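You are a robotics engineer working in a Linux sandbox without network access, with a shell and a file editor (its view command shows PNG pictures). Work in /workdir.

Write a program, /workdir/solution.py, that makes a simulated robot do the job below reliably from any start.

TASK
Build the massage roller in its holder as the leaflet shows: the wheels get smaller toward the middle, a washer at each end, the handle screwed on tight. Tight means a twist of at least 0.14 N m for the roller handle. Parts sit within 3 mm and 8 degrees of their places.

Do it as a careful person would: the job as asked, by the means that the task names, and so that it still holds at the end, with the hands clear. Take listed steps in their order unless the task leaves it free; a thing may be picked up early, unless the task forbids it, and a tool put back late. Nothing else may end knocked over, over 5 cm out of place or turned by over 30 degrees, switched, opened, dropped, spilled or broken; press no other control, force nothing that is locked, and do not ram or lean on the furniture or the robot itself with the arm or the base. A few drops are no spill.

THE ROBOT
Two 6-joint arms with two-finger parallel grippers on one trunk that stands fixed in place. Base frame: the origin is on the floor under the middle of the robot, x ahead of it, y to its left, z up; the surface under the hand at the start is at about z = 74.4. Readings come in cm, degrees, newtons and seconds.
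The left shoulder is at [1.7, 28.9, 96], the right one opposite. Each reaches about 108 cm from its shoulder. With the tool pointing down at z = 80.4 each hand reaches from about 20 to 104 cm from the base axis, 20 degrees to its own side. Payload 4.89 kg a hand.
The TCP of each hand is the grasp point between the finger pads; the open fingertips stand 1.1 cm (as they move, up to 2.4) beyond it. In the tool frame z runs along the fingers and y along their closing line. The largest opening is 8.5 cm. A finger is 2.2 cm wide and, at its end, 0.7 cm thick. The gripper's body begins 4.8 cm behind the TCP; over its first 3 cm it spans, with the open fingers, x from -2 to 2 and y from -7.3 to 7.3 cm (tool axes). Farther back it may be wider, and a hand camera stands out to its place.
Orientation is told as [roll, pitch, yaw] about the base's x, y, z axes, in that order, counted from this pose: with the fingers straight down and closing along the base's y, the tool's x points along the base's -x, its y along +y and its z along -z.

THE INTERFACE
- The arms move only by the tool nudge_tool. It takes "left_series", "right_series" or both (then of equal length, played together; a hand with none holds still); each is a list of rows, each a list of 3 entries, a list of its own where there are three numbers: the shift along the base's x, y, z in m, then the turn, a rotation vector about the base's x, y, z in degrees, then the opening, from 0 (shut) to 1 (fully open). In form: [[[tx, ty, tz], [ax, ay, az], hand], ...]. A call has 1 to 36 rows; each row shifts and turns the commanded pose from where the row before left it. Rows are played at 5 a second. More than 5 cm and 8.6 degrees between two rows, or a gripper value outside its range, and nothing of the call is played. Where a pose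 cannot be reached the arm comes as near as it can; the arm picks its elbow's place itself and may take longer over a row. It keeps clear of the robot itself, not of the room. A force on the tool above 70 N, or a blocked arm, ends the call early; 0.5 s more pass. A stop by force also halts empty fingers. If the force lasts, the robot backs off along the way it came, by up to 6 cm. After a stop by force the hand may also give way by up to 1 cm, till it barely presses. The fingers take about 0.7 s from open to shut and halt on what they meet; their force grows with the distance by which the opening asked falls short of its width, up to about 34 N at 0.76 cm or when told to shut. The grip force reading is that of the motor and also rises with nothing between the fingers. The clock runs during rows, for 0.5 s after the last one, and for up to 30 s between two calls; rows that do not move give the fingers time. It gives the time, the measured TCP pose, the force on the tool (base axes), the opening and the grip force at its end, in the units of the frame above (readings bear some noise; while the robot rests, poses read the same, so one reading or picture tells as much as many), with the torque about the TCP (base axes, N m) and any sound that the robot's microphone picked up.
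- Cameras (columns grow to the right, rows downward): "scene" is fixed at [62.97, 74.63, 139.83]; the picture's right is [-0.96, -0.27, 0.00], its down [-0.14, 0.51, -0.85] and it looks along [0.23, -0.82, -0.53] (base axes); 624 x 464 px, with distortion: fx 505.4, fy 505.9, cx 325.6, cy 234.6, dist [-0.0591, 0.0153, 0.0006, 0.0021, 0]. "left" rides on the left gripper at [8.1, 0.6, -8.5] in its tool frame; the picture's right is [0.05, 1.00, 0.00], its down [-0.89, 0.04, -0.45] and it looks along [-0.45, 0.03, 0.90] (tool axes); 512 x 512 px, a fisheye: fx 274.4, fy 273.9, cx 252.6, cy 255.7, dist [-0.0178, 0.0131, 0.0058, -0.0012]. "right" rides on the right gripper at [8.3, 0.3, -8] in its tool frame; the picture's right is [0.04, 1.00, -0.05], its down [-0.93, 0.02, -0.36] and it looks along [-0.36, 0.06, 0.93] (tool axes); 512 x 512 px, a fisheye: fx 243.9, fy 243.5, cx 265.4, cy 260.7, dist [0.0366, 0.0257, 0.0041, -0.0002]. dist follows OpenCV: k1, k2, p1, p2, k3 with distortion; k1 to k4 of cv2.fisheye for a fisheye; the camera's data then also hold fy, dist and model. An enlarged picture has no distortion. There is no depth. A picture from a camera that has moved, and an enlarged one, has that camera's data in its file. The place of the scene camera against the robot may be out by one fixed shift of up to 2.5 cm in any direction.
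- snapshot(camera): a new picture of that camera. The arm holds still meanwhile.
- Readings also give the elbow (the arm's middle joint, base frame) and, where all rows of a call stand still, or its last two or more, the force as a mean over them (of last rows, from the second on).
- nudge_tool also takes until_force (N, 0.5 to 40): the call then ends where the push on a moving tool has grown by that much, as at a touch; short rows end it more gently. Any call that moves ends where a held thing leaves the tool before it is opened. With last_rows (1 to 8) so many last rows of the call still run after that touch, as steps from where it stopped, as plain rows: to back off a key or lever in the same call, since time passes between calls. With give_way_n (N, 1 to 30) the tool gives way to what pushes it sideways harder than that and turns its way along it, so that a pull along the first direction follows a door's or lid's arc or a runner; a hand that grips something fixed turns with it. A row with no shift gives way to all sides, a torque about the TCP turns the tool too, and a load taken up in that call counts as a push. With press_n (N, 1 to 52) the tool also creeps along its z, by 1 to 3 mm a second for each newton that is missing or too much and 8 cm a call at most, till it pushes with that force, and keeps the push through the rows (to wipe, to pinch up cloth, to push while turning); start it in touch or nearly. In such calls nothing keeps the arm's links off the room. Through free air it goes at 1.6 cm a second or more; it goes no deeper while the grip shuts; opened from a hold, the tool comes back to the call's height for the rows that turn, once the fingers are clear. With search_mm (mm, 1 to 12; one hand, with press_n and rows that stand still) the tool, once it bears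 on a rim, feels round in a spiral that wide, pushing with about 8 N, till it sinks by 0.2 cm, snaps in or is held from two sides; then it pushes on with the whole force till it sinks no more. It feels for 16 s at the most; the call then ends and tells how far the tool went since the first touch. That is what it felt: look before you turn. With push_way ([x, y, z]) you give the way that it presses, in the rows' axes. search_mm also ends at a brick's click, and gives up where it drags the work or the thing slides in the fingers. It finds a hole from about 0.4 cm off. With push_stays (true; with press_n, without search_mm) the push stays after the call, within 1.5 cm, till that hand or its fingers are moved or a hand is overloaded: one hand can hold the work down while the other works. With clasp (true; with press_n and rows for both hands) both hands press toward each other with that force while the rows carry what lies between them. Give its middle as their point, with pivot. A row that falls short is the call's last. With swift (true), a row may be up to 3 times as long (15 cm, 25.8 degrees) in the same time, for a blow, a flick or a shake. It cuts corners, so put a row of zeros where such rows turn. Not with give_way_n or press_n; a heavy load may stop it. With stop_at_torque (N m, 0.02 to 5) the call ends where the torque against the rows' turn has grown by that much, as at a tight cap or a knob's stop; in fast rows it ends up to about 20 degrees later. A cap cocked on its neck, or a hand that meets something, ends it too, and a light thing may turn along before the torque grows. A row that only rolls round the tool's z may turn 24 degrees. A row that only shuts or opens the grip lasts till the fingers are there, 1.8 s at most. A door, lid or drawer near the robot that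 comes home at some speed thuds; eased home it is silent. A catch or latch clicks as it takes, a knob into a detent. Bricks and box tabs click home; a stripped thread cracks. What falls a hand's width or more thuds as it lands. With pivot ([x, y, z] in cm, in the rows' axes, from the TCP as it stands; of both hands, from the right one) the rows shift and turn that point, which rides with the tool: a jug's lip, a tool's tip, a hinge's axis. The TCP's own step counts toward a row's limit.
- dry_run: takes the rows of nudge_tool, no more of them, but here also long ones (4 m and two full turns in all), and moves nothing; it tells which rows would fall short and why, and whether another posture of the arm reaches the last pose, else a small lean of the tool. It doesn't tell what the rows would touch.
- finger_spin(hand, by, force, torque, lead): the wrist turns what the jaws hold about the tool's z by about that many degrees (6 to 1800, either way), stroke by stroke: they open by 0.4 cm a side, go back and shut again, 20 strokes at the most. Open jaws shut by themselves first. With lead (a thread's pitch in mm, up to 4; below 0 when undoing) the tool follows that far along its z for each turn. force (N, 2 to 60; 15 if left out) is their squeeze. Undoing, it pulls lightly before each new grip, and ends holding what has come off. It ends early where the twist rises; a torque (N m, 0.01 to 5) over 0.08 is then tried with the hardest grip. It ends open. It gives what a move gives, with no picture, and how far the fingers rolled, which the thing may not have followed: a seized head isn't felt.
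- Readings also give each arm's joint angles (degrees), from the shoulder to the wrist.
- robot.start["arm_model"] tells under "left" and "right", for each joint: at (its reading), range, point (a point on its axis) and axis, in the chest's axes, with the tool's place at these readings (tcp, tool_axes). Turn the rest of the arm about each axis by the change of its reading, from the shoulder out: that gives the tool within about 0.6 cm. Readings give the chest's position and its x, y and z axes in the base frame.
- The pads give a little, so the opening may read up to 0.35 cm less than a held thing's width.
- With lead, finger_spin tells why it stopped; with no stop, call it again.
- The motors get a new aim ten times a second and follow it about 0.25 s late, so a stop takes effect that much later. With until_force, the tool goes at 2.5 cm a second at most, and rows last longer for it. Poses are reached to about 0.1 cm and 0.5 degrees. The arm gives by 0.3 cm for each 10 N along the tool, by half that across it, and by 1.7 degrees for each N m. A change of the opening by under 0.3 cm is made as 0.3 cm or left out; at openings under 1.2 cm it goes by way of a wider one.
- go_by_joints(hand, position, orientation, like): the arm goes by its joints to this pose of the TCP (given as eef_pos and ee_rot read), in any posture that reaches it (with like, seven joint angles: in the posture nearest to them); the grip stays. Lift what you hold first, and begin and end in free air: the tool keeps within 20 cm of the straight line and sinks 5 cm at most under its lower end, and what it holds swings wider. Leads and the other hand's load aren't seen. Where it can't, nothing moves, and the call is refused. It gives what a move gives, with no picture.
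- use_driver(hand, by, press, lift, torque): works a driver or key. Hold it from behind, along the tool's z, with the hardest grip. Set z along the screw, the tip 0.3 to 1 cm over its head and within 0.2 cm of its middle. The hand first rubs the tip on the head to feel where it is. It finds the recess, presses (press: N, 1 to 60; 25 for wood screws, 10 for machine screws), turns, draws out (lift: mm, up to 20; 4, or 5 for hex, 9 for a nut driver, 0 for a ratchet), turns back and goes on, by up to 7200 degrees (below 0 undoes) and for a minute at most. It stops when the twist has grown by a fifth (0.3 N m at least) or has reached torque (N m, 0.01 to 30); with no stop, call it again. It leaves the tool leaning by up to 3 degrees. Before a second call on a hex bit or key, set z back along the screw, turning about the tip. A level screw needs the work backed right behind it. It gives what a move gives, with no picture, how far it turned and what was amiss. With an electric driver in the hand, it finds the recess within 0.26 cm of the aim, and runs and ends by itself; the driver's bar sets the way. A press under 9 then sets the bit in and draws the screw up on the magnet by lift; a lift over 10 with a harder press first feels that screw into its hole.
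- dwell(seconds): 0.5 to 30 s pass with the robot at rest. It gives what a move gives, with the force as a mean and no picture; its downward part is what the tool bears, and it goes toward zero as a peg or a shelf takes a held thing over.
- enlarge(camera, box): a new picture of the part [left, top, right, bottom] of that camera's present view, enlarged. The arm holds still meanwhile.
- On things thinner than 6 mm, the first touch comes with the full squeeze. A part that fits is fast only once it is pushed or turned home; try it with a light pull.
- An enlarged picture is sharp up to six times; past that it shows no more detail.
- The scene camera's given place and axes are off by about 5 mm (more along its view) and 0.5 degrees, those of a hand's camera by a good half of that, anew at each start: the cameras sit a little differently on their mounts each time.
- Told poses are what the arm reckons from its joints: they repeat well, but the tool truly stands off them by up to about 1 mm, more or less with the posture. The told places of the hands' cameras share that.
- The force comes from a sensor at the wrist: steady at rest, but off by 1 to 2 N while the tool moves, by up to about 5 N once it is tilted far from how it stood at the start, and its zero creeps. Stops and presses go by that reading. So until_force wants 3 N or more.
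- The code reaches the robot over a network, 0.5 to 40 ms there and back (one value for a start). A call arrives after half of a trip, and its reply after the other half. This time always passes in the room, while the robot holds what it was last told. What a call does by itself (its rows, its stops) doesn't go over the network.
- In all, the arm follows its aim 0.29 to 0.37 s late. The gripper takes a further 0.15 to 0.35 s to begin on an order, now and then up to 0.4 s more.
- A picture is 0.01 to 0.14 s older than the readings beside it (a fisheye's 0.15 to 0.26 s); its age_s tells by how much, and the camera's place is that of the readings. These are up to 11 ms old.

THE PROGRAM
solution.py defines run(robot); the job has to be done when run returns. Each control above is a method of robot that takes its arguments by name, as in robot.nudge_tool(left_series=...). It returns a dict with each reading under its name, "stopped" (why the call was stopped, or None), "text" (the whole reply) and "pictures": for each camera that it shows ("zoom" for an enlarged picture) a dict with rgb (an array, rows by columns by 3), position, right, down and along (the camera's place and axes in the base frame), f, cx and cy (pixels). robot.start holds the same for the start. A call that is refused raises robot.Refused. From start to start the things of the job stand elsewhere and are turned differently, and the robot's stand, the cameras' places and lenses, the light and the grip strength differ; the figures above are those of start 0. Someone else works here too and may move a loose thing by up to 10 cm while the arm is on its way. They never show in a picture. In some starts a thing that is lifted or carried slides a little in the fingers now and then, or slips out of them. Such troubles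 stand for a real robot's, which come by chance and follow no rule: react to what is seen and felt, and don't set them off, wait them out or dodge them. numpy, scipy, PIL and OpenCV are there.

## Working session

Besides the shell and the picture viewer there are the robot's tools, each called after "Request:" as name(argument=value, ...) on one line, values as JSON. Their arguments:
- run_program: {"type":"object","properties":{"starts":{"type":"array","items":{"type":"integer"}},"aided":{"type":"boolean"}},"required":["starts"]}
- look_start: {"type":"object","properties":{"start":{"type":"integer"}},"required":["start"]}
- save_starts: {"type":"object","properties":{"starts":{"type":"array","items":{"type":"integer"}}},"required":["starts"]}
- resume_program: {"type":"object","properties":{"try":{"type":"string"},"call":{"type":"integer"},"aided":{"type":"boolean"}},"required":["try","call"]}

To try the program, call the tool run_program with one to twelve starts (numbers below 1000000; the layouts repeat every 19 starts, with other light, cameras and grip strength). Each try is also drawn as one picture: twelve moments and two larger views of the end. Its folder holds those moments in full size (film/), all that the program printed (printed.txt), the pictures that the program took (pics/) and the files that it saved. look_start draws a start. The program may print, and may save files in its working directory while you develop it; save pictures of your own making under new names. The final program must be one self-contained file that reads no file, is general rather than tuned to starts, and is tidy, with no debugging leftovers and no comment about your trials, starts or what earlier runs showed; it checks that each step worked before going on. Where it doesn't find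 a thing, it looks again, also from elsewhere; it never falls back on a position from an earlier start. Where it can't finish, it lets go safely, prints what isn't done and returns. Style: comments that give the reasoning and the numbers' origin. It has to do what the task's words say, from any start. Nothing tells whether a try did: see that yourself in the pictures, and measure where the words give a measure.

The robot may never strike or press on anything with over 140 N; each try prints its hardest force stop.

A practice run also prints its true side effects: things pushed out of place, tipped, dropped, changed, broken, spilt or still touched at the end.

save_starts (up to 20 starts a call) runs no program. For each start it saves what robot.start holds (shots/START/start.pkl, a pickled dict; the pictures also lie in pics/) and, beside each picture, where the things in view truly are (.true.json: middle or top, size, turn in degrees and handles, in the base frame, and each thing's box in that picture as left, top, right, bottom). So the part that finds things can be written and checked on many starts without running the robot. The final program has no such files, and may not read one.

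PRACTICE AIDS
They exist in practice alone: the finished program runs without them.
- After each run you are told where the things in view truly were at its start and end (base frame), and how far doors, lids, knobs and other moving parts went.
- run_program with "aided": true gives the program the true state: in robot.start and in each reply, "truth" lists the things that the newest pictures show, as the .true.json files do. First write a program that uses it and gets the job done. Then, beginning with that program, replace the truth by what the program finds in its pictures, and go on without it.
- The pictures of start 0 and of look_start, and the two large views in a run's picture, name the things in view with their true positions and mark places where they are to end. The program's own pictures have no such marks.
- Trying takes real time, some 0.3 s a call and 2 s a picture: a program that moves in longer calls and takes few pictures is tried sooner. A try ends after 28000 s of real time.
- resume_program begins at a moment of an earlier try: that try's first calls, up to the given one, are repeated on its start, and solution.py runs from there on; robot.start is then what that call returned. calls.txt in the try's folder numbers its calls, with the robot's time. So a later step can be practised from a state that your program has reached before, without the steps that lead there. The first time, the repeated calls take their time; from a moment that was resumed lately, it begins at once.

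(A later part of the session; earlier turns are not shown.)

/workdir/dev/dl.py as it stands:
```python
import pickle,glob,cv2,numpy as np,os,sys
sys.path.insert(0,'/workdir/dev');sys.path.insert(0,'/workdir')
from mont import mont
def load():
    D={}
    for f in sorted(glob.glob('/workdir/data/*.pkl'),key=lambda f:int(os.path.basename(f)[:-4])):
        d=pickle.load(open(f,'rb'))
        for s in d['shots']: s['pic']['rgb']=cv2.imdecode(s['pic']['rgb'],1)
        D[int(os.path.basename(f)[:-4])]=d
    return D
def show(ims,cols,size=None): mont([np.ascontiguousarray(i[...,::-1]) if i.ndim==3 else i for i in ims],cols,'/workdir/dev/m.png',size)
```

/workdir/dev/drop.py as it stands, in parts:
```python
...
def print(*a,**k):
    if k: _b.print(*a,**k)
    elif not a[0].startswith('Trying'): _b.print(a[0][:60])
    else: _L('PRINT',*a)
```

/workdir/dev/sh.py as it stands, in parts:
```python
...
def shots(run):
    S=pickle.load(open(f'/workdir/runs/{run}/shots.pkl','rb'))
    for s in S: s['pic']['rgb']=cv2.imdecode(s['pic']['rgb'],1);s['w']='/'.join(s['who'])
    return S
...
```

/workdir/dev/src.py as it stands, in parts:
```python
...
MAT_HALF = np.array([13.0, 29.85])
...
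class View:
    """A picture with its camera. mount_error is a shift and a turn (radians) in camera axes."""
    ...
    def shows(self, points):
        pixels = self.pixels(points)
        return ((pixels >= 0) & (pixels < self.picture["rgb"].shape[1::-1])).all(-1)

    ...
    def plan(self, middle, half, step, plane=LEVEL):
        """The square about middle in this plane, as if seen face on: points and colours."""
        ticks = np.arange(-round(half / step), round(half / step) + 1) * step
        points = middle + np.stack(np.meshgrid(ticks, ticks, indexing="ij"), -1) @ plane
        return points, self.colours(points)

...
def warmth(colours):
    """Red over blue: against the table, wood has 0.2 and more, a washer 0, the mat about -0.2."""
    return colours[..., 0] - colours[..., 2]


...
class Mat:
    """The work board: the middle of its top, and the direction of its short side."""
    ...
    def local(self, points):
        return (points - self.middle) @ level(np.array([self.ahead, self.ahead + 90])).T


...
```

```bash
cd /workdir; sed -n 900,1300p dev/src.py; cat dev/wrap.py; cat dev/drop.py; cat dev/ed.py; cat dev/lg.sh; cat dev/sh.py
```

```text
        # Between teeth the grip reads up to 0.5 less than the diameter.
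        self.close_on(arm, pose.shifted(hole - face), kind.name, hole - UP * thickness / 2, radius,
                      thickness / 2, (2 * radius - 0.65, 2 * radius + 0.25))
        return arm, not leaning and pose.lean == LEAN

    def thread(self, arm, kind):
        """Bring the held disc's hole over the rod and lower it to its seat. False if it won't go on."""
        half = UP * self.scale * kind.thickness / 2
        above = arm.tip + half + 1.5 * UP
        # It goes up beside the stack, not over it: what falls on the stack tumbles and rolls away.
        aside = HOLDER_RADIUS + arm.load.radius + 1.2
        beside = self.easiest(arm, [Pose.placing(arm.load.middle, above - aside * level(heading), heading, LEAN)
                                    for heading in range(-15, 376, 10)], arm.width)
        self.travel(arm, beside)
        self.in_doubt = True   # should it slip now, it may fall onto the rod or beside it
        for hop in hops(1):
            # The disc may have shifted in the fingers, so its hole is measured last thing.
            arm.move(Pose.placing(arm.load.middle, above, beside.heading, LEAN))
            face = arm.where(arm.load.middle) + half
            hole = find_circle(arm.look(face, 2), face, HOLE_RADII, 1.0, bright=False)
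            if hole is None:
                break
            arm.load.middle = (hole - half - arm.pose.tcp) @ arm.axes
            on_tip = Pose.placing(arm.load.middle, arm.tip + half + hop, beside.heading, LEAN)
            if not arm.feel(on_tip.shifted(0.7 * UP)) and not arm.feel(on_tip.shifted(-1.0 * UP), 6, step=0.2):
                self.run_down(arm, on_tip)
                return True
        arm.move(arm.pose.no_lower_than(beside.tcp[2] + 1), beside)
        self.in_doubt = False
        return False

    def run_down(self, arm, on_tip):
        """Lower the threaded disc along the rod, let go and leave upward."""
        seated = on_tip.shifted(UP * self.seat(self.threaded))
        # The camera rides over the rod, so the lowest parts slide their last bit by themselves.
        short = arm.tip[2] + 3.0 - (seated.tcp + seated.axes @ arm.camera_place)[2]
        if arm.land(seated.shifted(UP * max(short, 0)), 0.6, 0.5) and abs(arm.pose.tcp[2] - seated.tcp[2]) < 0.35:
            self.threaded += 1
            self.in_doubt = False
        arm.let_go()
        arm.move(on_tip.shifted(4 * UP))

    def check_stack(self):
        """Feel the stack's height, with a fingertip on either side of the rod, and count the next part."""
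        arm = self.call(min(self.arms, key=lambda arm: arm not in self.working))
        arm.opening = 1.6
        corner = np.array([-1.1, 0, fingertip(arm.opening)])
        # At this lean the camera passes beside the rod.
        on_tip = self.easiest(arm, [Pose.placing(corner, arm.tip, heading, 60.0) for heading in range(15, 346, 10)],
                              width=4.0, rise=4)
        self.travel(arm, on_tip.shifted(4 * UP))
        arm.land(on_tip.shifted(UP * self.seat(self.threaded + 1)), 0.6, 2.0)
        felt = arm.where(corner)[2] - arm.tip[2]
        arm.move(on_tip.shifted(4 * UP))
        count = min(self.threaded, self.threaded + 1, key=lambda count: abs(self.seat(count) - felt))
        if abs(self.seat(count) - felt) > 0.4:
            raise Setback("the stack is not as high as it should be")
        self.in_doubt = False
        if count == self.threaded:
            raise Setback(f"the {ORDER[count].name} is not on the rod")
        self.threaded = count

    def find_strays(self, arm, view, place, half, kind):
        """Patches as long as such a disc is wide. One that stands on edge shows no hole from above."""
        points, colours = view.plan(at_height(place, self.mat.z + kind.radius), half, half / 200)
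        colours = ndimage.gaussian_filter(colours, (1, 1, 0))
        mask = is_wood(colours, arm.neutral)
        if kind is WASHER:   # as pale as the table, so it shows only against the mat
            mask = ~mask & (warmth(colours) > arm.neutral - 0.12) & (colours[..., 0] > np.log(100))
        return [patch for patch in find_patches(view, points, mask, self.known())
                if abs(patch.length - 2 * self.scale * kind.radius) < 0.8 and self.on_table(patch.place)]

    def lay_flat(self, kind):
        """Find a disc that stands or leans on its edge, and set it down at a slant, so that it lies flat."""
        strays = []
        for arm in self.arms:
            place = self.mat.point(0, -16 * arm.inward)
            strays += self.find_strays(arm, self.overview(arm, place), place, 22, kind)
        if not strays:
            raise GiveUp(f"no {kind.name} was found")
        place = self.choose(strays).place
        arm = self.call(self.arm_for(place))
        strays = self.find_strays(arm, self.look_down(arm, place, 38, 6), place, 6, kind)
        if not strays:
            raise Setback(f"that was no {kind.name}")
        stray = min(strays, key=lambda stray: apart(stray.place, place))
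        if self.handle and apart(self.handle.place, stray.place) < 2.5:
            self.handle = None   # it was mistaken for the handle
        # Its long way from above is its level diameter. Gripped by that, it can be tipped by the
        # hand's lean; gripped by its faces, it can at least be brought to where there is room.
        radius = self.scale * kind.radius
        for across, width in ((90, stray.length + 1.2), (0, stray.width + 1.5)):
            headings = (stray.axis + across) % 180 + np.array([0, 180, 360, -180])
            poses = [Pose.placing(PAD, at_height(stray.place, self.mat.z + 1.7), heading, lean)
                     for heading in headings for lean in (LEAN, 55.0, 20.0, 0.0)]
            poses = self.rated(arm, arm.askew(poses), width, rise=7)
            if poses:
                arm.opening = width
                self.travel(arm, poses[0].shifted(7 * UP))
                self.close_on(arm, poses[0], kind.name, stray.place, radius, radius, (0.4, width - 0.5))
                self.put_down(arm, lean=0.0 if poses[0].lean > 30 else 60.0)
                return
        raise Setback(f"the {kind.name} stands where the hand has no room")

    def choose(self, things):
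        """One that has failed least often, and if possible of the arm that is out already."""
        thing = min(things, key=lambda thing: (sum(apart(thing.place, place) < 1 for place in self.tried),
                                               self.arm_for(thing.place) not in self.working))
        self.tried.append(thing.place)
        return thing

    def fetch_disc(self, kind):
        if not self.loose(kind) and not self.survey(lambda: self.loose(kind)):
            self.lay_flat(kind)
            raise Setback(f"the {kind.name} stood on edge")
        disc = self.choose(self.loose(kind))
        for _ in range(3):
            arm, ready = self.take_disc(disc)
            if ready and self.thread(arm, kind):
                return
            # It sits askew in the fingers: laid on the mat it is level again.
            disc = Disc(kind, at_height(self.put_down(arm), self.mat.z + self.scale * kind.thickness))
            self.discs.append(disc)
            if ready:
                self.sight_tip(arm)   # or else the rod has shifted in its holder
        raise Setback(f"the {kind.name} does not go on the rod")

    def add_disc(self):
        """Put the next part of the leaflet's order on the rod."""
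        if not self.in_doubt:
            self.fetch_disc(ORDER[self.threaded])
        if self.in_doubt:
            self.check_stack()

    # ----- The handle -----

    def see_handle(self, arm):
        """Measure the handle from straight above."""
        for height in (40, 24, 24, 24):
            middle = at_height(self.handle.place, arm.mat_z + self.scale * HANDLE_FLATS / 2)
            half = 14 if height > 30 else 7
            view = self.look_down(arm, middle, height, half)
            seen = find_handles(view, middle, half, arm.neutral, self.known())
            if not seen:
                break
            self.handle = handle = seen[0]
            if handle.standing:
                handle.place = view.slide(handle.place, arm.mat_z + self.scale * HANDLE_LENGTH)
            if height < 30 and apart(handle.place, middle) < 0.7:
                return view
        self.handle = None
        raise Setback("the handle is no longer where it was")

    def bored_end(self, arm, middle):
        """The direction in which the lying handle's bore opens, from a slanting look at one end."""
        axis = self.handle.axis
        # The camera stands off the end and faces it, so that the fingers are out of the way.
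        poses = [Pose.placing(arm.camera_place, middle + 16 * level(end) + 24 * UP, heading, lean)
                 for end in (axis, axis + 180) for lean in (LEAN, 20.0) for heading in range(0, 361, 15)
                 if level(end) @ level(heading) < -0.55]
        arm.opening = FULL_OPENING
        self.travel(arm, self.easiest(arm, poses))
        end = axis + 180 * (level(axis) @ level(arm.pose.heading) > 0)
        face = middle + level(end) * self.scale * HANDLE_LENGTH / 2
        view = self.still_there(arm, [middle + along * level(end) for along in (-2.3, 0, 2.3)])
        return end if has_bore(view, face, np.array([level(end + 90), UP])) else end + 180

    def still_there(self, arm, points):
        """A picture of the handle that shows wood at these points of its axis."""
        view = arm.look(np.mean(points, axis=0), 5)
        if not is_wood(view.colours(np.array([points])), arm.neutral).all():
            raise Setback("the handle has been moved")
        return view

    def take_handle(self, arm, pose, middle, way, by_ends=False):
        """Grip the handle, whose axis runs this way through middle."""
        height = self.scale * (HANDLE_LENGTH if way[2] else HANDLE_FLATS) / 2
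        narrow, wide = (HANDLE_LENGTH, HANDLE_LENGTH) if by_ends else (HANDLE_FLATS, HANDLE_CORNERS)
        arm.opening = FULL_OPENING if by_ends else HANDLE_OPENING
        self.travel(arm, pose.shifted(UP * (3 + height)))
        self.still_there(arm, [middle + along * way for along in (-2.3, 0, 2.3)])
        self.handle = None
        self.close_on(arm, pose, "handle", middle, 3.6, height, (self.scale * narrow - 0.3, self.scale * wide + 0.3))

    def set_handle_down(self, arm, heading, lean, standing, turns=(0,)):
        """Upright, it goes near the rod, where both arms reach it; lying, it needs room to be tipped."""
        arm.load.height = self.scale * (HANDLE_LENGTH if standing else HANDLE_FLATS) / 2
        poses = [Pose.placing(arm.load.middle, spot + UP * arm.load.height, (heading + turn) % 360, lean)
                 for spot in self.free_spots(arm, 11 if standing else 18)[:12] for turn in turns]
        place = self.lower_onto_mat(arm, self.easiest(arm, poses, HANDLE_OPENING, rise=7))
        self.handle = Patch(place, HANDLE_CORNERS if standing else HANDLE_LENGTH, HANDLE_CORNERS, heading, 0.0)

    def stand_handle(self, arm):
        """Stand the lying handle on its bored end, or else lay it where that can be done."""
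        handle = self.handle
        beyond = self.off_mat(handle.place)
        middle = handle.place - UP * MAT_THICKNESS * np.interp(beyond, [0, 3], [0, 1])
        bore = self.bored_end(arm, middle)
        # Taken near its closed end with the camera's side 20 degrees low, and tipped by a quarter
        # turn, it stands upright with the hand still clear of the mat.
        pose = Pose.placing(PAD, middle - 1.2 * level(bore) + 0.2 * UP, (bore + 180) % 360, -20.0)
        hull = arm.hull(pose, HANDLE_OPENING)
        if (abs(pose.heading - arm.inward_heading) < 100 and beyond < -1 and hull and self.behind(*hull) < 3
                and self.clearance(*hull, but=handle) > 1.2 and self.is_free(arm, pose.shifted(6 * UP))):
            self.take_handle(arm, pose, middle, level(bore))
            self.set_handle_down(arm, arm.inward_heading, 70.0, standing=True)
            return
        # Far out, only a hand that points away from the robot reaches it, if need be by its ends.
        for by_ends in (False, True):
            poses = [Pose.placing(PAD, middle + 0.35 * UP, heading, lean)
                     for lean in (0.0, 20.0, 45.0) for heading in bore % 180 + np.arange(90 * by_ends - 180, 400, 180)]
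            poses = self.rated(arm, arm.askew(poses), FULL_OPENING if by_ends else HANDLE_OPENING, but=handle, rise=5)
            if poses:
                self.take_handle(arm, poses[0], middle, level(bore), by_ends)
                heading = arm.inward_heading + 180 + poses[0].heading - bore
                self.set_handle_down(arm, heading, poses[0].lean, standing=False, turns=(0, -30, 30))
                return
        raise Setback("the handle is out of reach")

    def lay_handle(self, arm):
        """Tip a handle that stands on its closed end back onto its side."""
        middle = self.handle.place - UP * self.scale * HANDLE_LENGTH / 2
        poses = [Pose.placing(PAD, middle + 1.2 * UP, heading, 70.0) for heading in self.handle.headings(30)]
        self.take_handle(arm, self.easiest(arm, poses, HANDLE_OPENING, but=self.handle, rise=8), middle, UP)
        self.set_handle_down(arm, arm.inward_heading, -20.0, standing=False)

    def mount_handle(self, arm):
        """Take the standing handle from above by two flats and set its bore on the rod."""
        handle, length = self.handle, self.scale * HANDLE_LENGTH
        depth = 2.7   # of the TCP under the handle's top: the fingertips end 1.6 above its foot
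        # Near heading 180 the wrist has room for the strokes either way.
        poses = [Pose(handle.place - depth * UP, heading, 0.0) for heading in handle.headings(0)
                 if abs(heading - 180) < 65]
        pose = self.easiest(arm, poses, HANDLE_OPENING, but=handle, rise=8)
        self.take_handle(arm, pose, handle.place - UP * length / 2, UP)
        on_tip = replace(pose, tcp=arm.tip + UP * (length - depth))
        # It may have slid in the fingers. A touch beside the bore tells where its end face is.
        beside = on_tip.shifted(0.72 * level(pose.heading + 90))
        self.travel(arm, beside.shifted(1.5 * UP + 8.5 * level(pose.heading)))
        arm.move(beside.shifted(1.5 * UP))
        if not arm.feel(beside.shifted(-1.0 * UP), step=0.15):
            raise Setback("the handle did not meet the rod")
        on_tip = replace(on_tip, tcp=at_height(arm.tip, arm.pose.tcp[2]))
        # The wrist must turn about the rod, so after a slide a fresh grip is better than a wide search.
        for hop in hops(2 if self.missed_rod else 1):
            above = on_tip.shifted(hop + 0.4 * UP)
            arm.move(arm.pose.no_lower_than(above.tcp[2]), above)
            arm.feel(on_tip.shifted(hop - (LEAD_IN + 0.5) * UP), 7, step=0.15)
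            if arm.pose.tcp[2] < on_tip.tcp[2] - 0.55 * LEAD_IN:
                return
        self.missed_rod = True
        raise Setback("the handle's bore did not find the rod")

    def spin(self, arm, by, **options):
        reply = arm.read(self.robot.finger_spin(hand=arm.side, by=by, lead=PITCH_MM * np.sign(by), **options))
        arm.opening = arm.width
        return reply

    def holds_twist(self, arm):
        """Try the handle in a hard grip, degree by degree, and read the twist at rest."""
        arm.grip(0)
        slack, twist = arm.twist, 0.0
        for _ in range(12):
            arm.play([(np.zeros(3), -1.2 * UP)])   # a degree adds up to 0.1 N m
            twist = arm.twist - slack
            if twist > TWIST_PROVED:
                break
        arm.let_go()
        return twist > TWIST_PROVED

    def screw_handle(self, arm):
        """Spin the handle down till it is tight."""
        load, arm.load, turns = arm.load, None, 0.0
        for _ in range(5):
            reply = self.spin(arm, 1800, torque=TWIST_ASKED)
            turns += reply["fingers rolled"] / 360
            if reply["stopped"] and self.holds_twist(arm):
                break
        else:
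            self.leave_handle(arm)
            raise GiveUp("the handle does not tighten")
        if turns < THREAD_TURNS / 2:
            self.spin(arm, -360 * (turns + 1))
            arm.grip(0)
            arm.load = load
            raise Setback("the handle jammed on the thread")
        self.tight = True
        self.leave_handle(arm)

    def leave_handle(self, arm):
        """Draw the open fingers off sideways: the stretched arm may not reach high enough to lift off."""
        self.handle_on = True
        arm.grip(FULL_OPENING)
        way = level(arm.pose.heading)
        way *= np.sign(way @ (arm.pivot - arm.pose.tcp))
        arm.move(arm.pose.shifted(3 * way + UP), arm.pose.shifted(14 * way + 7 * UP))

    def add_handle(self):
        builder = min(self.arms, key=lambda arm: apart(arm.pivot, self.tip))   # the other is too far off
        for _ in range(6):
            if self.handle is None and not self.survey(lambda: self.handle):
                raise GiveUp("the handle was not found")
            in_reach = builder.wrist(Pose(at_height(self.handle.place, self.mat.z + 13), 180.0, 0.0)) is not None
            arm = self.call(builder if self.handle.standing and in_reach else self.arm_for(self.handle.place))
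            view = self.see_handle(arm)
            if not self.handle.standing:
                self.stand_handle(arm)
            elif arm is not builder or has_bore(view, self.handle.place, LEVEL):
                self.lay_handle(self.call(self.arm_for(self.handle.place)))
            else:
                self.mount_handle(arm)
                self.screw_handle(arm)
                return
        raise Setback("the handle could not be stood up")

    # ----- The whole -----

    def clear_hands(self):
        """Put down whatever is held and lift the hands out from among the parts."""
        for arm in self.working:
            if apart(arm.pose.tcp, self.tip) < 3:   # at the rod the only way out is up
                if not arm.load:
                    arm.let_go()
                arm.move(arm.pose.shifted(2.5 * UP).no_lower_than(self.tip[2] + 6))
            if arm.load:
                self.put_down(arm)
            arm.move(arm.pose.no_lower_than(self.mat.z + 10))

    def persist(self, step, *args):
        """Do a step; after a setback, clear the hands, look round and try it again."""
        for attempt in range(ATTEMPTS):
            try:
                if attempt and self.mat:
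                    self.clear_hands()
                    self.survey(lambda: True)
                return step(*args)
            except Setback as setback:
                print(f"Trying again: {setback}.")
        raise GiveUp("a step failed again and again")

    def build(self):
        for step in (self.find_mat, self.measure_mat, self.touch_mat):
            self.persist(step)
        for arm in reversed(self.arms):
            self.persist(self.calibrate, arm)
        self.persist(self.measure_mat)   # exactly, now that heights and cameras are known
        while self.threaded < len(ORDER):
            self.persist(self.add_disc)
        self.persist(self.add_handle)

    def withdraw(self):
        if self.mat:
            self.clear_hands()
            for arm in self.arms:
                self.park(arm)


def run(robot):
    job = Job(robot)
    for stage in (job.build, job.withdraw):
        try:
            stage()
        except (GiveUp, Setback, robot.Refused) as reason:
            print(f"Stopped: {reason}.")
    if job.tight:
        print("The roller is built and its handle is tight.")
    else:
        missing = [kind.name for kind in ORDER[job.threaded:]] + ["handle screwed on tight"]
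        print("Not done: " + ", ".join(missing) + ".")


# ===== development wrapper =====
import pickle as _pk, traceback as _tb
_run=run
_S={'n':0,'truth':[],'shots':[],'log':open('log.txt','w')}
def _L(*a): print(*a,file=_S['log'],flush=True)
np.set_printoptions(precision=2,suppress=True,linewidth=200,legacy='1.25')
class _Rb:
    def __init__(s,r): s._r=r;s.start=r.start;s.Refused=r.Refused
    def __getattr__(s,name):
        f=getattr(s._r,name)
        def g(**kw):
            _S['n']+=1
            r=f(**kw)
            who=[x.name for x in _tb.extract_stack() if x.name not in('g','w','play','follow','persist','build','run','hold_still','<module>','_run_code','_run_module_as_main','run_path','_run_module_code','<listcomp>')]
            if name in('enlarge','snapshot'):
                p=dict(list(r['pictures'].values())[0]);p['rgb']=cv2.imencode('.png',p['rgb'])[1]
                _S['truth']=r.get('truth',[])
                _S['shots'].append(dict(n=_S['n'],who=who,pic=p,truth=_S['truth'],side=kw['camera']))
                a=[x for x in _S['job'].arms if x.side==kw['camera']]
                if a:
                    a=a[0];_S['shots'][-1].update(err=a.mount_error.copy(),neutral=a.neutral,tcp=a.pose.tcp,axes=a.axes,width=a.width,mat_z=a.mat_z,scale=_S['job'].scale)
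                    held=[(t['name'],t['centre'],t['tilt']) for t in _S['truth'] if a.load and a.load.name in t['name'] and np.linalg.norm(np.array(t['centre'])-a.pose.tcp)<5]
                    _L(_S['n'],name,'/'.join(who),*(['HELD',held,'model',a.where(a.load.middle)] if held else []))
            else:
                sd=kw.get('hand') or ('left' if 'left_series' in kw else 'right')
                extra=[l for l in r['text'].split('\n') if not l.startswith(('left_','right_','chest','time','left joints','right joints','stopped'))]
                _L(_S['n'],r['time'],'/'.join(who),sd[0],r[sd+'_eef_pos'],r[sd+'_ee_rot'],'F',r[sd+'_ft_force'],'Tz',r[sd+'_ft_torque'][2],'w',r[sd+'_gripper_width'],('TOUCH' if 'changed by as much' in r['stopped'] else 'STOP '+r['stopped'][:200]) if r['stopped'] else '',extra or '')
            return r
        return g
def _trace(owner,name,fmt):
    f=owner[name] if isinstance(owner,dict) else getattr(owner,name)
    def w(*a,**k):
        try: r=f(*a,**k)
        except (Setback,GiveUp) as e:
            _L('  !!',name,repr(e));raise
        try: _L('  >>',name,fmt(r,*a,**k))
        except Exception as e: _L('  >>',name,'fmt',repr(e))
        return r
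    if isinstance(owner,dict): owner[name]=w
    else: setattr(owner,name,w)
def _tr(n): return [(t['centre'],t['foot_top_z'],t['yaw'],t['tilt'],t['size']) for t in _S['truth'] if n in t['name']]
_trace(globals(),'find_circle',lambda r,v,g,*a,**k:(g,r,a))
_trace(Arm,'land',lambda r,a,p,*k:(r,round(a.pose.tcp[2]-p.tcp[2],2)))
_trace(Job,'calibrate',lambda r,j,a:(a.side,'err',a.mount_error[:3],np.degrees(a.mount_error[3:]),'tip',a.tip,'matz',round(a.mat_z,2),'scale',round(j.scale,3),_tr('axle')))
_trace(Job,'touch_mat',lambda r,j:[round(a.mat_z,2) for a in j.arms])
_trace(Job,'measure_mat',lambda r,j:(j.mat,[round(a.neutral,2) for a in j.arms],_tr('roller work'),len(j.discs),j.handle))
_trace(Job,'note',lambda r,j,*a:([(d.kind.name,d.place,round(float(j.off_mat(d.place)),2)) for d in r],j.handle))
_trace(Job,'see_handle',lambda r,j,*a:(j.handle,_tr('roller handle')))
for _n in('add_disc','add_handle','clear_hands','bored_end','survey','thread'): _trace(Job,_n,lambda r,j,*a:(r,j.threaded))
_ji=Job.__init__
def _init(j,r): _S['job']=j;_ji(j,r)
Job.__init__=_init
def run(robot):
    try: _run(_Rb(robot))
    finally: _pk.dump(_S['shots'],open('shots.pkl','wb'))

# dev: let some parts fall near the rod
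import random as _r
_th=Job.thread
def _drop(j,arm,kind):
    rng=_S.setdefault('rng',_r.Random(int(j.tip[1]*100)));done=_S.setdefault('dropped',set())
    if j.threaded not in done and j.threaded>4:
        done.add(j.threaded)
        way=at_height(arm.pose.tcp-j.tip,0);way/=np.linalg.norm(way);d=rng.uniform(.3,5)
        p=j.easiest(arm,[Pose.placing(arm.load.middle,arm.tip+2.2*UP-7*level(h),h,LEAN) for h in range(-15,376,10)],arm.width);way=-level(p.heading);j.travel(arm,p);arm.move(p.shifted((d-7)*way))
        arm.let_go();arm.hold_still(10)
        old=_S['truth'];arm.snapshot();o=at_height(j.tip,j.mat.z)
        _L('DROP',j.threaded,kind.name,round(d,1),way[:2],[((t['centre']-o).round(1),t['tilt']) for t in _S['truth'] if kind.name in t['name'] and not any(q['centre']==t['centre'] for q in old)])
        j.in_doubt=True
        raise Setback('dropped')
    return _th(j,arm,kind)
Job.thread=_drop
import builtins as _b
_P=[]
def print(*a,**k):
    if k: _b.print(*a,**k)
    elif not a[0].startswith('Trying'): _b.print(a[0][:60])
    else: _L('PRINT',*a)
import re
P='/workdir/dev/src.py'
s=open(P).read()
def rep(a,b):
    global s
    assert s.count(a)==1,(s.count(a),a)
    s=s.replace(a,b)
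def fn(name,new):
    """replace a whole def (top-level or method)"""
    global s
    m=list(re.finditer(r'^( *)def '+name+r'\(.*\n(?:(?:\1 +.*)?\n)*',s,re.M));assert len(m)==1,(name,len(m));m=m[0]
    old=m.group(0);tail=old[len(old.rstrip('\n')):]
    s=s[:m.start()]+(new.strip('\n')+tail if new else '')+s[m.end():]
def save(): open(P,'w').write(s);open('/workdir/solution.py','w').write(s+open('/workdir/dev/wrap.py').read())
#!/bin/bash
# lg.sh : compact log filter
sed -e 's/array//g;s/[(),]//g;s/  */ /g' -e "s/'//g" -e 's/add_handle\///;s/add_disc\///;s/fetch_disc\///' -e 's/\([0-9]\.[0-9][0-9]\)[0-9]*/\1/g' | cut -c1-${1:-160}
"""sh.py rundir n1 n2 ... | who-substring : montage of logged shots"""
import sys,pickle,cv2,numpy as np
from dl import show
def shots(run):
    S=pickle.load(open(f'/workdir/runs/{run}/shots.pkl','rb'))
    for s in S: s['pic']['rgb']=cv2.imdecode(s['pic']['rgb'],1);s['w']='/'.join(s['who'])
    return S
def lab(s):
    im=s['pic']['rgb'].copy();cv2.putText(im,str(s['n']),(5,im.shape[0]//10),0,im.shape[0]/330,(255,0,0),3);return im
if __name__=='__main__':
    size=int(sys.argv[1]);ims=[]
    for a in sys.argv[2:]:
        if '_start' in a: S=shots(a)
        else: ims+=[lab(s) for s in S if (s['n']==int(a) if a.isdigit() else a in s['w'])]
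    show(ims,min(len(ims),1280//size),size)
```

```bash
cd /workdir; n=$(grep -n "see_handle" runs/015_start3/log.txt | head -1 | cut -d: -f1); sed -n "$n,\$p" runs/015_start3/log.txt | grep -v "note\|survey" | dev/lg.sh 230 | head -70
```

```text
512 801.1 see_handle/look_down/travel/move r [88.76 -35.38 103.84] [-0.3 39.6 -135.0] F [-1.8 -1.4 0.0] Tz 0.08 w 8.5 
513 802.0 see_handle/look_down/look r [88.74 -35.38 103.92] [-0.2 39.8 -134.9] F [-1.7 -1.6 -0.2] Tz 0.1 w 8.5 
514 enlarge see_handle/look_down/look
515 804.0 see_handle/look_down/travel/move r [88.57 -35.46 87.9] [-0.2 40.2 -135.3] F [-2.6 -1.2 -0.5] Tz 0.03 w 8.5 
516 804.9 see_handle/look_down/look r [88.56 -35.44 87.93] [-0.2 40.1 -135.3] F [-2.2 -1.3 -0.3] Tz 0.06 w 8.5 
517 enlarge see_handle/look_down/look
 >> see_handle Patchplace=[ 89.04 -34.49 76.18] length=7.20 width=2.97 axis=172.56 corner=19.11 [[89.0 -34.6 76.2] [74.9 77.4] -6.0 90 [2.6 2.9 6.9]]
518 806.9 stand_handle/bored_end/travel/move r [72.62 -33.43 87.99] [0.1 40.0 -134.9] F [-2.2 -0.7 -0.1] Tz 0.0 w 8.5 
519 807.7 stand_handle/bored_end/still_there/look r [72.62 -33.42 87.99] [0.1 39.9 -134.9] F [-2.3 -0.6 -0.2] Tz 0.0 w 8.5 
520 enlarge stand_handle/bored_end/still_there/look
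 !! bored_end Setbackthe handle has been moved
 !! add_handle Setbackthe handle has been moved
PRINT Trying again: the handle has been moved.
521 808.6 clear_hands/move r [72.62 -33.42 87.99] [0.1 39.9 -134.9] F [-2.0 -0.6 0.1] Tz 0.0 w 8.5 
 >> clear_hands None 10
543 835.8 call/park/travel/move l [61.03 25.74 104.88] [-0.1 10.0 134.7] F [0.2 -0.2 -1.3] Tz -0.01 w 8.5 
544 838.5 see_handle/look_down/travel/move r [89.27 -35.55 103.96] [0.1 39.6 -134.8] F [-2.1 -1.2 -0.6] Tz 0.05 w 8.5 
545 839.3 see_handle/look_down/look r [89.27 -35.55 103.95] [0.1 39.7 -134.9] F [-2.0 -1.2 -0.6] Tz 0.05 w 8.5 
546 enlarge see_handle/look_down/look
547 841.3 see_handle/look_down/travel/move r [88.56 -35.4 87.98] [-0.4 40.2 -135.7] F [-1.7 -1.4 0.3] Tz 0.11 w 8.5 
548 842.2 see_handle/look_down/look r [88.56 -35.39 87.98] [-0.4 40.2 -135.7] F [-1.8 -1.4 0.3] Tz 0.1 w 8.5 
549 enlarge see_handle/look_down/look
 >> see_handle Patchplace=[ 89.03 -34.51 76.18] length=7.20 width=2.96 axis=172.56 corner=18.93 [[89.0 -34.6 76.2] [74.9 77.4] -6.0 90 [2.6 2.9 6.9]]
550 844.2 stand_handle/bored_end/travel/move r [72.6 -33.34 87.93] [0.2 40.1 -134.8] F [-1.7 -1.4 -0.4] Tz 0.09 w 8.5 
551 845.1 stand_handle/bored_end/still_there/look r [72.62 -33.33 87.94] [0.2 40.1 -134.8] F [-1.6 -1.0 -0.3] Tz 0.07 w 8.5 
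552 enlarge stand_handle/bored_end/still_there/look
 !! bored_end Setbackthe handle has been moved
 !! add_handle Setbackthe handle has been moved
PRINT Trying again: the handle has been moved.
553 846.0 clear_hands/move r [72.62 -33.33 87.93] [0.2 40.1 -134.8] F [-1.8 -1.4 -0.2] Tz 0.09 w 8.5 
 >> clear_hands None 10
561 856.2 call/park/travel/move l [61.04 25.67 104.91] [0.0 10.0 135.3] F [0.5 -0.1 -0.8] Tz -0.02 w 8.5 
562 859.1 see_handle/look_down/travel/move r [88.64 -35.39 103.94] [-0.1 40.0 -135.1] F [-2.1 -1.9 -0.6] Tz 0.09 w 8.5 
563 860.0 see_handle/look_down/look r [88.63 -35.39 103.92] [-0.1 40.0 -135.1] F [-2.1 -1.8 -0.6] Tz 0.09 w 8.5 
564 enlarge see_handle/look_down/look
565 862.0 see_handle/look_down/travel/move r [88.59 -35.44 87.98] [-0.1 40.1 -135.1] F [-2.0 -1.3 0.0] Tz 0.07 w 8.5 
566 862.8 see_handle/look_down/look r [88.6 -35.44 88.01] [-0.1 40.0 -135.1] F [-1.8 -1.0 -0.4] Tz 0.05 w 8.5 
567 enlarge see_handle/look_down/look
 >> see_handle Patchplace=[ 89.03 -34.49 76.18] length=7.19 width=2.96 axis=172.40 corner=17.54 [[89.0 -34.6 76.2] [74.9 77.4] -6.0 90 [2.6 2.9 6.9]]
568 864.9 stand_handle/bored_end/travel/move r [72.66 -33.32 87.89] [-0.1 40.1 -135.1] F [-1.5 -0.9 -0.6] Tz 0.07 w 8.5 
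569 865.7 stand_handle/bored_end/still_there/look r [72.67 -33.32 87.9] [-0.1 40.1 -135.1] F [-1.8 -1.0 -0.5] Tz 0.06 w 8.5 
570 enlarge stand_handle/bored_end/still_there/look
 !! bored_end Setbackthe handle has been moved
 !! add_handle Setbackthe handle has been moved
PRINT Trying again: the handle has been moved.
571 866.6 clear_hands/move r [72.67 -33.32 87.89] [-0.1 40.1 -135.1] F [-1.7 -1.0 -0.5] Tz 0.06 w 8.5 
 >> clear_hands None 10
586 884.3 see_handle/look_down/travel/move r [88.83 -35.6 103.94] [-0.6 40.0 -135.0] F [-2.3 -0.7 -0.2] Tz 0.0 w 8.5 
587 885.1 see_handle/look_down/look r [88.82 -35.57 103.95] [-0.5 40.0 -135.0] F [-2.4 -1.1 -0.1] Tz 0.01 w 8.5 
588 enlarge see_handle/look_down/look
589 887.1 see_handle/look_down/travel/move r [88.53 -35.37 87.91] [0.1 39.9 -135.1] F [-2.2 -1.4 0.0] Tz 0.06 w 8.5 
590 888.0 see_handle/look_down/look r [88.53 -35.37 87.94] [0.1 39.9 -135.1] F [-2.2 -1.3 0.1] Tz 0.06 w 8.5 
591 enlarge see_handle/look_down/look
 >> see_handle Patchplace=[ 89.04 -34.49 76.18] length=7.19 width=2.96 axis=172.56 corner=19.51 [[89.0 -34.6 76.2] [74.9 77.4] -6.0 90 [2.6 2.9 6.9]]
592 890.0 stand_handle/bored_end/travel/move r [72.59 -33.44 87.96] [0.2 39.9 -135.1] F [-1.4 -1.3 -0.1] Tz 0.08 w 8.5 
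593 890.9 stand_handle/bored_end/still_there/look r [72.59 -33.43 87.94] [0.1 39.9 -135.1] F [-1.5 -1.3 0.1] Tz 0.09 w 8.5 
594 enlarge stand_handle/bored_end/still_there/look
 !! bored_end Setbackthe handle has been moved
 !! add_handle Setbackthe handle has been moved
PRINT Trying again: the handle has been moved.
595 891.7 clear_hands/move r [72.59 -33.43 87.94] [0.1 39.9 -135.1] F [-1.4 -1.3 -0.2] Tz 0.09 w 8.5 
 >> clear_hands None 10
610 909.4 see_handle/look_down/travel/move r [88.7 -35.43 103.95] [0.0 39.7 -134.8] F [-1.7 -1.2 -0.1] Tz 0.06 w 8.5 
611 910.3 see_handle/look_down/look r [88.71 -35.41 103.95] [0.1 39.7 -134.8] F [-1.9 -1.0 -0.2] Tz 0.04 w 8.5 
612 enlarge see_handle/look_down/look
613 912.3 see_handle/look_down/travel/move r [88.59 -35.43 87.97] [0.0 40.1 -135.3] F [-1.8 -0.9 0.0] Tz 0.06 w 8.5 
614 913.1 see_handle/look_down/look r [88.59 -35.43 88.0] [0.0 40.1 -135.3] F [-2.2 -0.9 0.0] Tz 0.04 w 8.5 
615 enlarge see_handle/look_down/look
 >> see_handle Patchplace=[ 89.04 -34.49 76.18] length=7.20 width=2.97 axis=172.56 corner=19.04 [[89.0 -34.6 76.2] [74.9 77.4] -6.0 90 [2.6 2.9 6.9]]
616 915.1 stand_handle/bored_end/travel/move r [72.59 -33.4 87.98] [0.1 40.2 -134.7] F [-1.7 -1.4 -1.0] Tz 0.09 w 8.5 
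```

```bash
cd /workdir; n=$(grep -n "see_handle" runs/015_start7/log.txt | head -1 | cut -d: -f1); sed -n "$((n-5)),\$p" runs/015_start7/log.txt | dev/lg.sh 260 | head -40; grep "measure_mat (" runs/015_start7/log.txt | dev/lg.sh 400
```

```text
555 865.4 _drop/thread/run_down/let_go/grip l [79.0 2.28 95.65] [0.1 39.9 135.3] F [0.0 0.0 -0.4] Tz -0.07 w 4.55 
556 866.4 _drop/thread/run_down/move l [79.03 2.26 101.76] [0.1 40.1 134.7] F [0.0 -0.3 -1.2] Tz -0.09 w 4.55 
 >> thread True 10
 >> add_disc None 10
557 869.7 call/park/travel/move l [58.74 37.7 103.83] [-0.2 10.2 135.2] F [0.4 -0.6 -0.7] Tz -0.03 w 4.55 
558 872.8 see_handle/look_down/travel/move r [91.64 -21.48 103.46] [-0.2 39.8 -135.3] F [-2.5 -1.1 0.3] Tz -0.12 w 8.51 
559 873.7 see_handle/look_down/look r [91.63 -21.49 103.46] [-0.2 39.9 -135.3] F [-2.5 -1.1 0.4] Tz -0.12 w 8.51 
560 enlarge see_handle/look_down/look
561 875.7 see_handle/look_down/travel/move r [91.41 -21.25 87.45] [0.4 40.0 -134.4] F [-1.6 -1.4 0.3] Tz -0.02 w 8.51 
562 876.5 see_handle/look_down/look r [91.41 -21.25 87.46] [0.4 39.9 -134.4] F [-1.8 -1.4 0.2] Tz -0.03 w 8.51 
563 enlarge see_handle/look_down/look
 >> see_handle Patchplace=[ 91.75 -20.03 75.04] length=7.05 width=2.94 axis=127.87 corner=-15.91 [[91.8 -20.0 75.0] [73.8 76.3] 3.0 90 [2.5 2.9 6.7]]
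 !! bored_end Setbackthe right hand has no room or reach there
 !! add_handle Setbackthe right hand has no room or reach there
PRINT Trying again: the right hand has no room or reach there.
564 877.5 clear_hands/move r [91.41 -21.25 87.46] [-0.2 39.8 -134.8] F [-2.0 -1.4 0.6] Tz -0.04 w 8.51 
 >> clear_hands None 10
565 879.8 survey/overview/travel/move r [73.85 -19.59 104.35] [0.0 10.2 -135.0] F [-0.4 -0.7 -0.2] Tz 0.0 w 8.51 
566 880.7 survey/overview/look r [73.84 -19.59 104.36] [0.0 10.2 -135.0] F [-0.8 -0.3 -0.1] Tz -0.02 w 8.51 
567 enlarge survey/overview/look
 >> note [] Patchplace=[ 91.89 -20.18 74.97] length=7.28 width=3.05 axis=127.87 corner=28.24
568 883.2 survey/overview/call/park/travel/move r [58.72 -34.38 103.77] [0.0 10.2 -135.0] F [0.0 0.1 0.3] Tz -0.01 w 8.51 
569 885.3 survey/overview/travel/move l [70.56 22.64 103.95] [-0.1 9.7 134.8] F [-0.1 0.3 -0.6] Tz -0.03 w 8.51 
570 886.2 survey/overview/look l [70.56 22.67 103.96] [-0.1 9.8 134.8] F [-0.3 0.4 -0.6] Tz -0.02 w 8.51 
571 enlarge survey/overview/look
 >> note [] Patchplace=[ 91.89 -20.18 74.97] length=7.28 width=3.05 axis=127.87 corner=28.24
 >> survey True 10
572 888.5 call/park/travel/move l [58.7 37.61 103.78] [-0.1 10.1 135.1] F [0.8 -0.6 0.0] Tz -0.04 w 8.51 
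573 891.6 see_handle/look_down/travel/move r [91.52 -21.37 103.41] [-0.2 39.8 -135.0] F [-2.0 -1.1 -0.3] Tz -0.08 w 8.51 
574 892.4 see_handle/look_down/look r [91.52 -21.4 103.44] [-0.1 39.9 -135.0] F [-2.0 -1.4 -0.5] Tz -0.06 w 8.51 
575 enlarge see_handle/look_down/look
 !! see_handle Setbackthe handle is no longer where it was
 !! add_handle Setbackthe handle is no longer where it was
PRINT Trying again: the handle is no longer where it was.
576 893.4 clear_hands/move r [91.52 -21.39 103.44] [-0.1 39.9 -135.0] F [-2.3 -1.2 0.1] Tz -0.09 w 8.51 
 >> clear_hands None 10
577 895.5 survey/overview/travel/move r [73.9 -19.52 104.38] [0.3 10.0 -135.0] F [0.0 0.1 -0.4] Tz -0.02 w 8.51 
578 896.4 survey/overview/look r [73.91 -19.52 104.37] [0.3 9.9 -135.0] F [0.1 -0.4 0.0] Tz -0.01 w 8.51 
579 enlarge survey/overview/look
 >> note [] Patchplace=[ 91.91 -20.2 74.97] length=7.25 width=3.05 axis=128.15 corner=28.81
 >> measure_mat Matmiddle=[77.11 1.67 75.15] ahead=5.30 [0.06 0.08] [[76.6 1.6 75.1] [73.0 77.2] -85.0 0 [59.4 25.9 4.2]] 10 Patchplace=[ 91.75 -19.84 76.35] length=6.99 width=2.95 axis=127.69 corner=29.27
 >> measure_mat Matmiddle=[76.72 1.6 73.77] ahead=5.37 [0.06 0.08] [[76.6 1.6 75.1] [73.0 77.2] -85.0 0 [59.4 25.9 4.2]] 10 Patchplace=[ 91.93 -20.19 74.97] length=7.26 width=3.06 axis=128.29 corner=26.22
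```

```bash
cd /workdir/dev; grep "enlarge see_handle\|still_there/look$" ../runs/015_start3/log.txt | tail -14 | cut -d' ' -f1,3 | tr '\n' ' '; N=$(grep "enlarge see_handle" ../runs/015_start3/log.txt | tail -2 | cut -d' ' -f1); python sh.py 320 015_start3 514 517 520 $N 015_start7 560 563 575
```

```text
520 add_handle/stand_handle/bored_end/still_there/look 552 add_handle/stand_handle/bored_end/still_there/look 570 add_handle/stand_handle/bored_end/still_there/look 594 add_handle/stand_handle/bored_end/still_there/look 618 add_handle/stand_handle/bored_end/still_there/look 621 add_handle/stand_handle/take_handle/still_there/look 
```

View /workdir/dev/m.png

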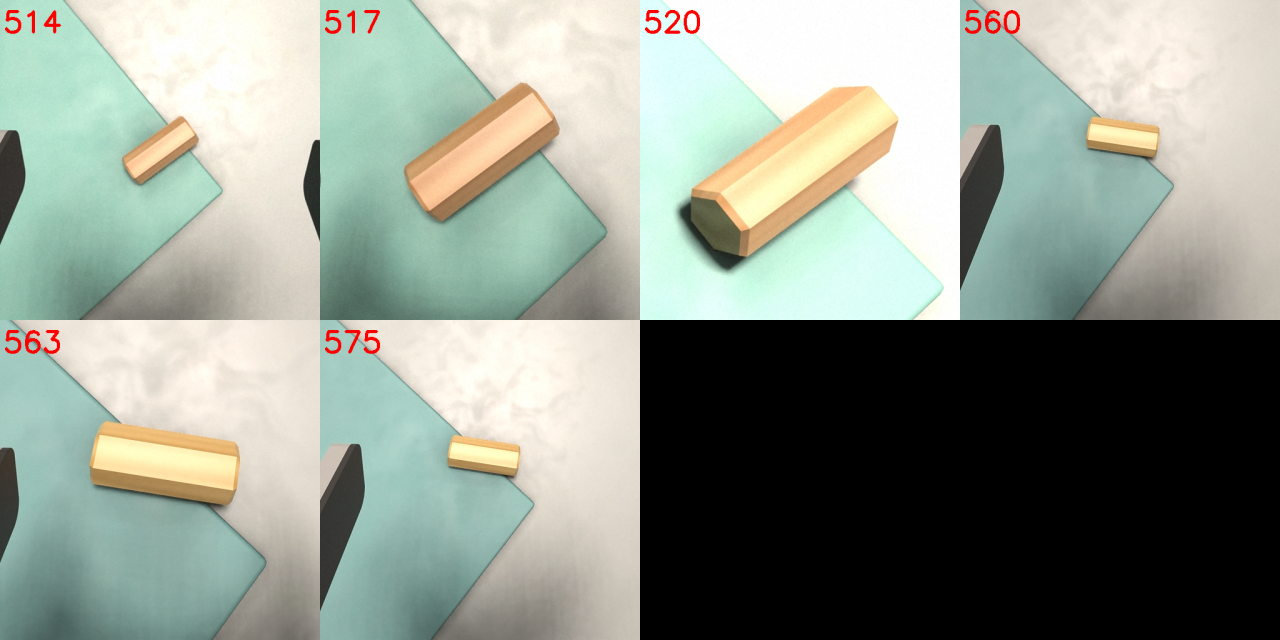

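```bash
cd /workdir/dev; grep " enlarge .*see_handle" ../runs/015_start3/log.txt | tail -8 | cut -d' ' -f1 | tr '\n' ' '; N=$(grep " enlarge .*see_handle" ../runs/015_start3/log.txt | tail -4 | cut -d' ' -f1); python sh.py 320 015_start3 $N; python - <<'E'
from sh import *
S={s['n']:s for s in shots('015_start3')}
s=S[520];im=s['pic']['rgb'];k=im.shape[0]/320;print(s['neutral'],[im[int(y*k),int(x*k)] for x,y in ((230,120),(180,160),(130,200),(160,140),(200,180),(80,220),(250,40),(60,100))])
S={s['n']:s for s in shots('015_start7')}
s=S[575];im=s['pic']['rgb'];k=im.shape[0]/320;print(s['neutral'],[im[int(y*k),int(x*k)] for x,y in ((165,137),(165,150),(165,122),(250,40),(60,100))])
E
grep -n "see_handle Patch\|>> see_handle" ../runs/015_start3/log.txt | tail -2 | ./lg.sh 250; grep ">> note" ../runs/015_start3/log.txt | tail -4 | ./lg.sh 250
```

```text
612 615 632 644 656 668 680 692 0.07592058181762695 [array([253, 253, 189], dtype=uint8), array([255, 250, 190], dtype=uint8), array([255, 255, 205], dtype=uint8), array([253, 226, 165], dtype=uint8), array([227, 177, 128], dtype=uint8), array([ 99, 100,  72], dtype=uint8), array([251, 251, 251], dtype=uint8), array([221, 255, 251], dtype=uint8)]
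0.08200788497924805 [array([255, 247, 187], dtype=uint8), array([164, 129,  78], dtype=uint8), array([244, 193, 120], dtype=uint8), array([250, 241, 227], dtype=uint8), array([166, 206, 196], dtype=uint8)]
811: >> see_handle Patchplace=[ 89.04 -34.49 76.18] length=7.19 width=2.96 axis=172.56 corner=19.51 [[89.0 -34.6 76.2] [74.9 77.4] -6.0 90 [2.6 2.9 6.9]]
846: >> see_handle Patchplace=[ 89.04 -34.49 76.18] length=7.20 width=2.97 axis=172.56 corner=19.04 [[89.0 -34.6 76.2] [74.9 77.4] -6.0 90 [2.6 2.9 6.9]]
 >> note [] Patchplace=[ 69.82 -21.2 76.08] length=3.95 width=2.96 axis=180.0 corner=21.05
 >> note [] Patchplace=[ 69.82 -21.2 76.08] length=3.95 width=2.96 axis=180.0 corner=21.05
 >> note [] Patchplace=[ 69.82 -21.15 76.08] length=3.95 width=3.07 axis=180.0 corner=21.79
 >> note [] Patchplace=[ 69.82 -21.15 76.08] length=3.95 width=3.07 axis=180.0 corner=21.79
```

View /workdir/dev/m.png

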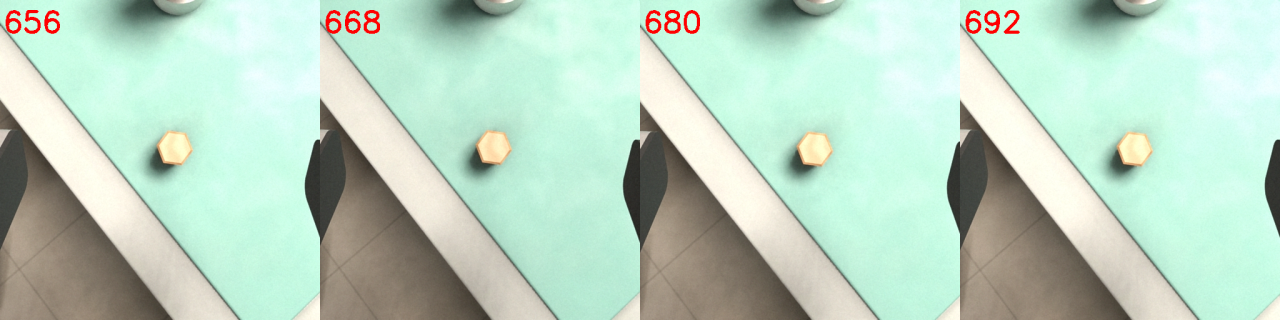

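```bash
cd /workdir/dev; cat > t5.py <<'E'
import sys,glob,os
from sh import *
import src
from src import *
bins=[40,80,120,160,200,225,240,248,252,256]
print(bins)
for run in sorted(os.listdir('../runs')):
    if not run.startswith(('012','013','015')): continue
    try: S=shots(run)
    except Exception as e: continue
    T=[];W=[]
    for s in S:
        if s['side']!='right' or not ('see_handle' in s['w'] or 'overview' in s['w'] or 'still_there' in s['w']) or s.get('mat_z') is None: continue
        v=View(s['pic'],s['err'])
        b=[t for t in s['truth'] if 'roller work' in t['name']]
        h=[t for t in s['truth'] if 'roller handle' in t['name']]
        if b: mat=Mat(np.array([*b[0]['centre'][:2],s['mat_z']]),(b[0]['yaw']+180)%180-90)
        if not h: continue
        c=np.array(h[0]['centre'])
        p,col=v.plan(c,12,0.06);col=ndimage.gaussian_filter(col,(1,1,0));ok=v.shows(p)
        d=np.linalg.norm(p-c,axis=-1)
        W.append(np.c_[np.exp(col[d<1.0][:,0])-12,warmth(col[d<1.0])-s['neutral']])
        loc=mat.local(p);off=(abs(loc)-MAT_HALF).max(-1)
        m=ok&(off>2.5)&(off<9)&(loc[...,0]>0)&(d>6)
        for t in s['truth']:
            if 'wheel' in t['name']: m&=np.linalg.norm(p-t['centre'],axis=-1)>5
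        T.append(np.c_[np.exp(col[m][:,0])-12,warmth(col[m])-s['neutral']]);n=s['neutral']
    if not W: continue
    T=np.vstack(T);W=np.vstack(W)
    f=lambda A,q:' '.join('%4.0f'%(100*np.percentile(A[(A[:,0]>=a)&(A[:,0]<b),1],q)) if ((A[:,0]>=a)&(A[:,0]<b)).sum()>100 else '   .' for a,b in zip(bins,bins[1:]))
    print('%-12s'%run,'%5.2f'%n,'T',f(T,99.5),' W',f(W,3))
E
python t5.py
```

```text
[40, 80, 120, 160, 200, 225, 240, 248, 252, 256]
012_start0    0.03 T    .    1    2    3    3    1    4    4    .  W    .    .   70   59   51   45   40   38   40
012_start1    0.00 T    .    .    .   -4   -4    .    .    .    .  W    .    .    .   43   35   33    .    .    .
012_start11   0.06 T    .    1    1    6    6    .    .    .    .  W    .    .   47   40   35   35   33   35   31
012_start15   0.00 T    .    .    4    3    .    .    .    .    .  W    .    .    .    .   66   66   57    .   55
012_start18   0.01 T    3    1    1    2    1    .    .    .    .  W    .    .   39   29   29   28   27   28   28
012_start2    0.00 T    .    .    .    8    8    .    .    .    .  W    .    .    .    .    .   51    .    .   36
012_start3    0.00 T    .    .    .    .    .    .    .    6    6  W    .    .    .    .    .    .    .    .   21
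012_start4    0.00 T    .    .    .    4    5    .    .    .    .  W    .    .    .   52    .    .    .    .   29
012_start5    0.00 T    .    .    .    9    9    .    .    .    2  W    .    .    .    .    .    .    .    .   36
012_start9    0.00 T    .    .    .    .   15   15   14   14    .  W    .    .    .    .    .   54    .    .   39
013_start1   -0.05 T    .    .    1    1    2    .    .    .    .  W   40   39   55   39   37   38    .    .    .
013_start11   0.06 T    4    2    1    1    1    0    .    .    .  W   42   32   48   44   39   34   31    .    .
013_start15   0.02 T    .    2    1    1    0    .    .    .    .  W   53   31   47   52   47   40   39   32   34
013_start18   0.01 T    1    1    1    1    1    .    .    .    .  W   41   32   42   34   30   25    .    .    .
013_start2    0.07 T    .    3    2    1    1    .    .    .    .  W    .   34   49   56   45   24   33   31   32
013_start5    0.08 T   15    7    3    1    1    .    .    .    .  W    .   21  -20   38   29   20   19   47   36
015_start10   0.04 T    .    .    1    1    .    .    .    .    .  W    .    .   51   40   36   35   35   35   33
015_start12   0.13 T    6    3    2    1    1    .    .    .    .  W    .    .   35   33   27   24   28    .    .
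015_start3    0.08 T    7   12    3    2    2    2    2    3    2  W    .    .   12   24   30   32   27   22    9
015_start4    0.04 T    .    .    .    1    1    1    1    1    .  W    .    .    .   50   42   38   36   35   24
015_start6    0.12 T    .    .    1    1    1    0    .    .    .  W    .    .   58   47   36   35   34    .    .
015_start7    0.08 T    .    0    1    1    1    1    1    1    1  W    .    .   58   52   39   35   30   27   15
```

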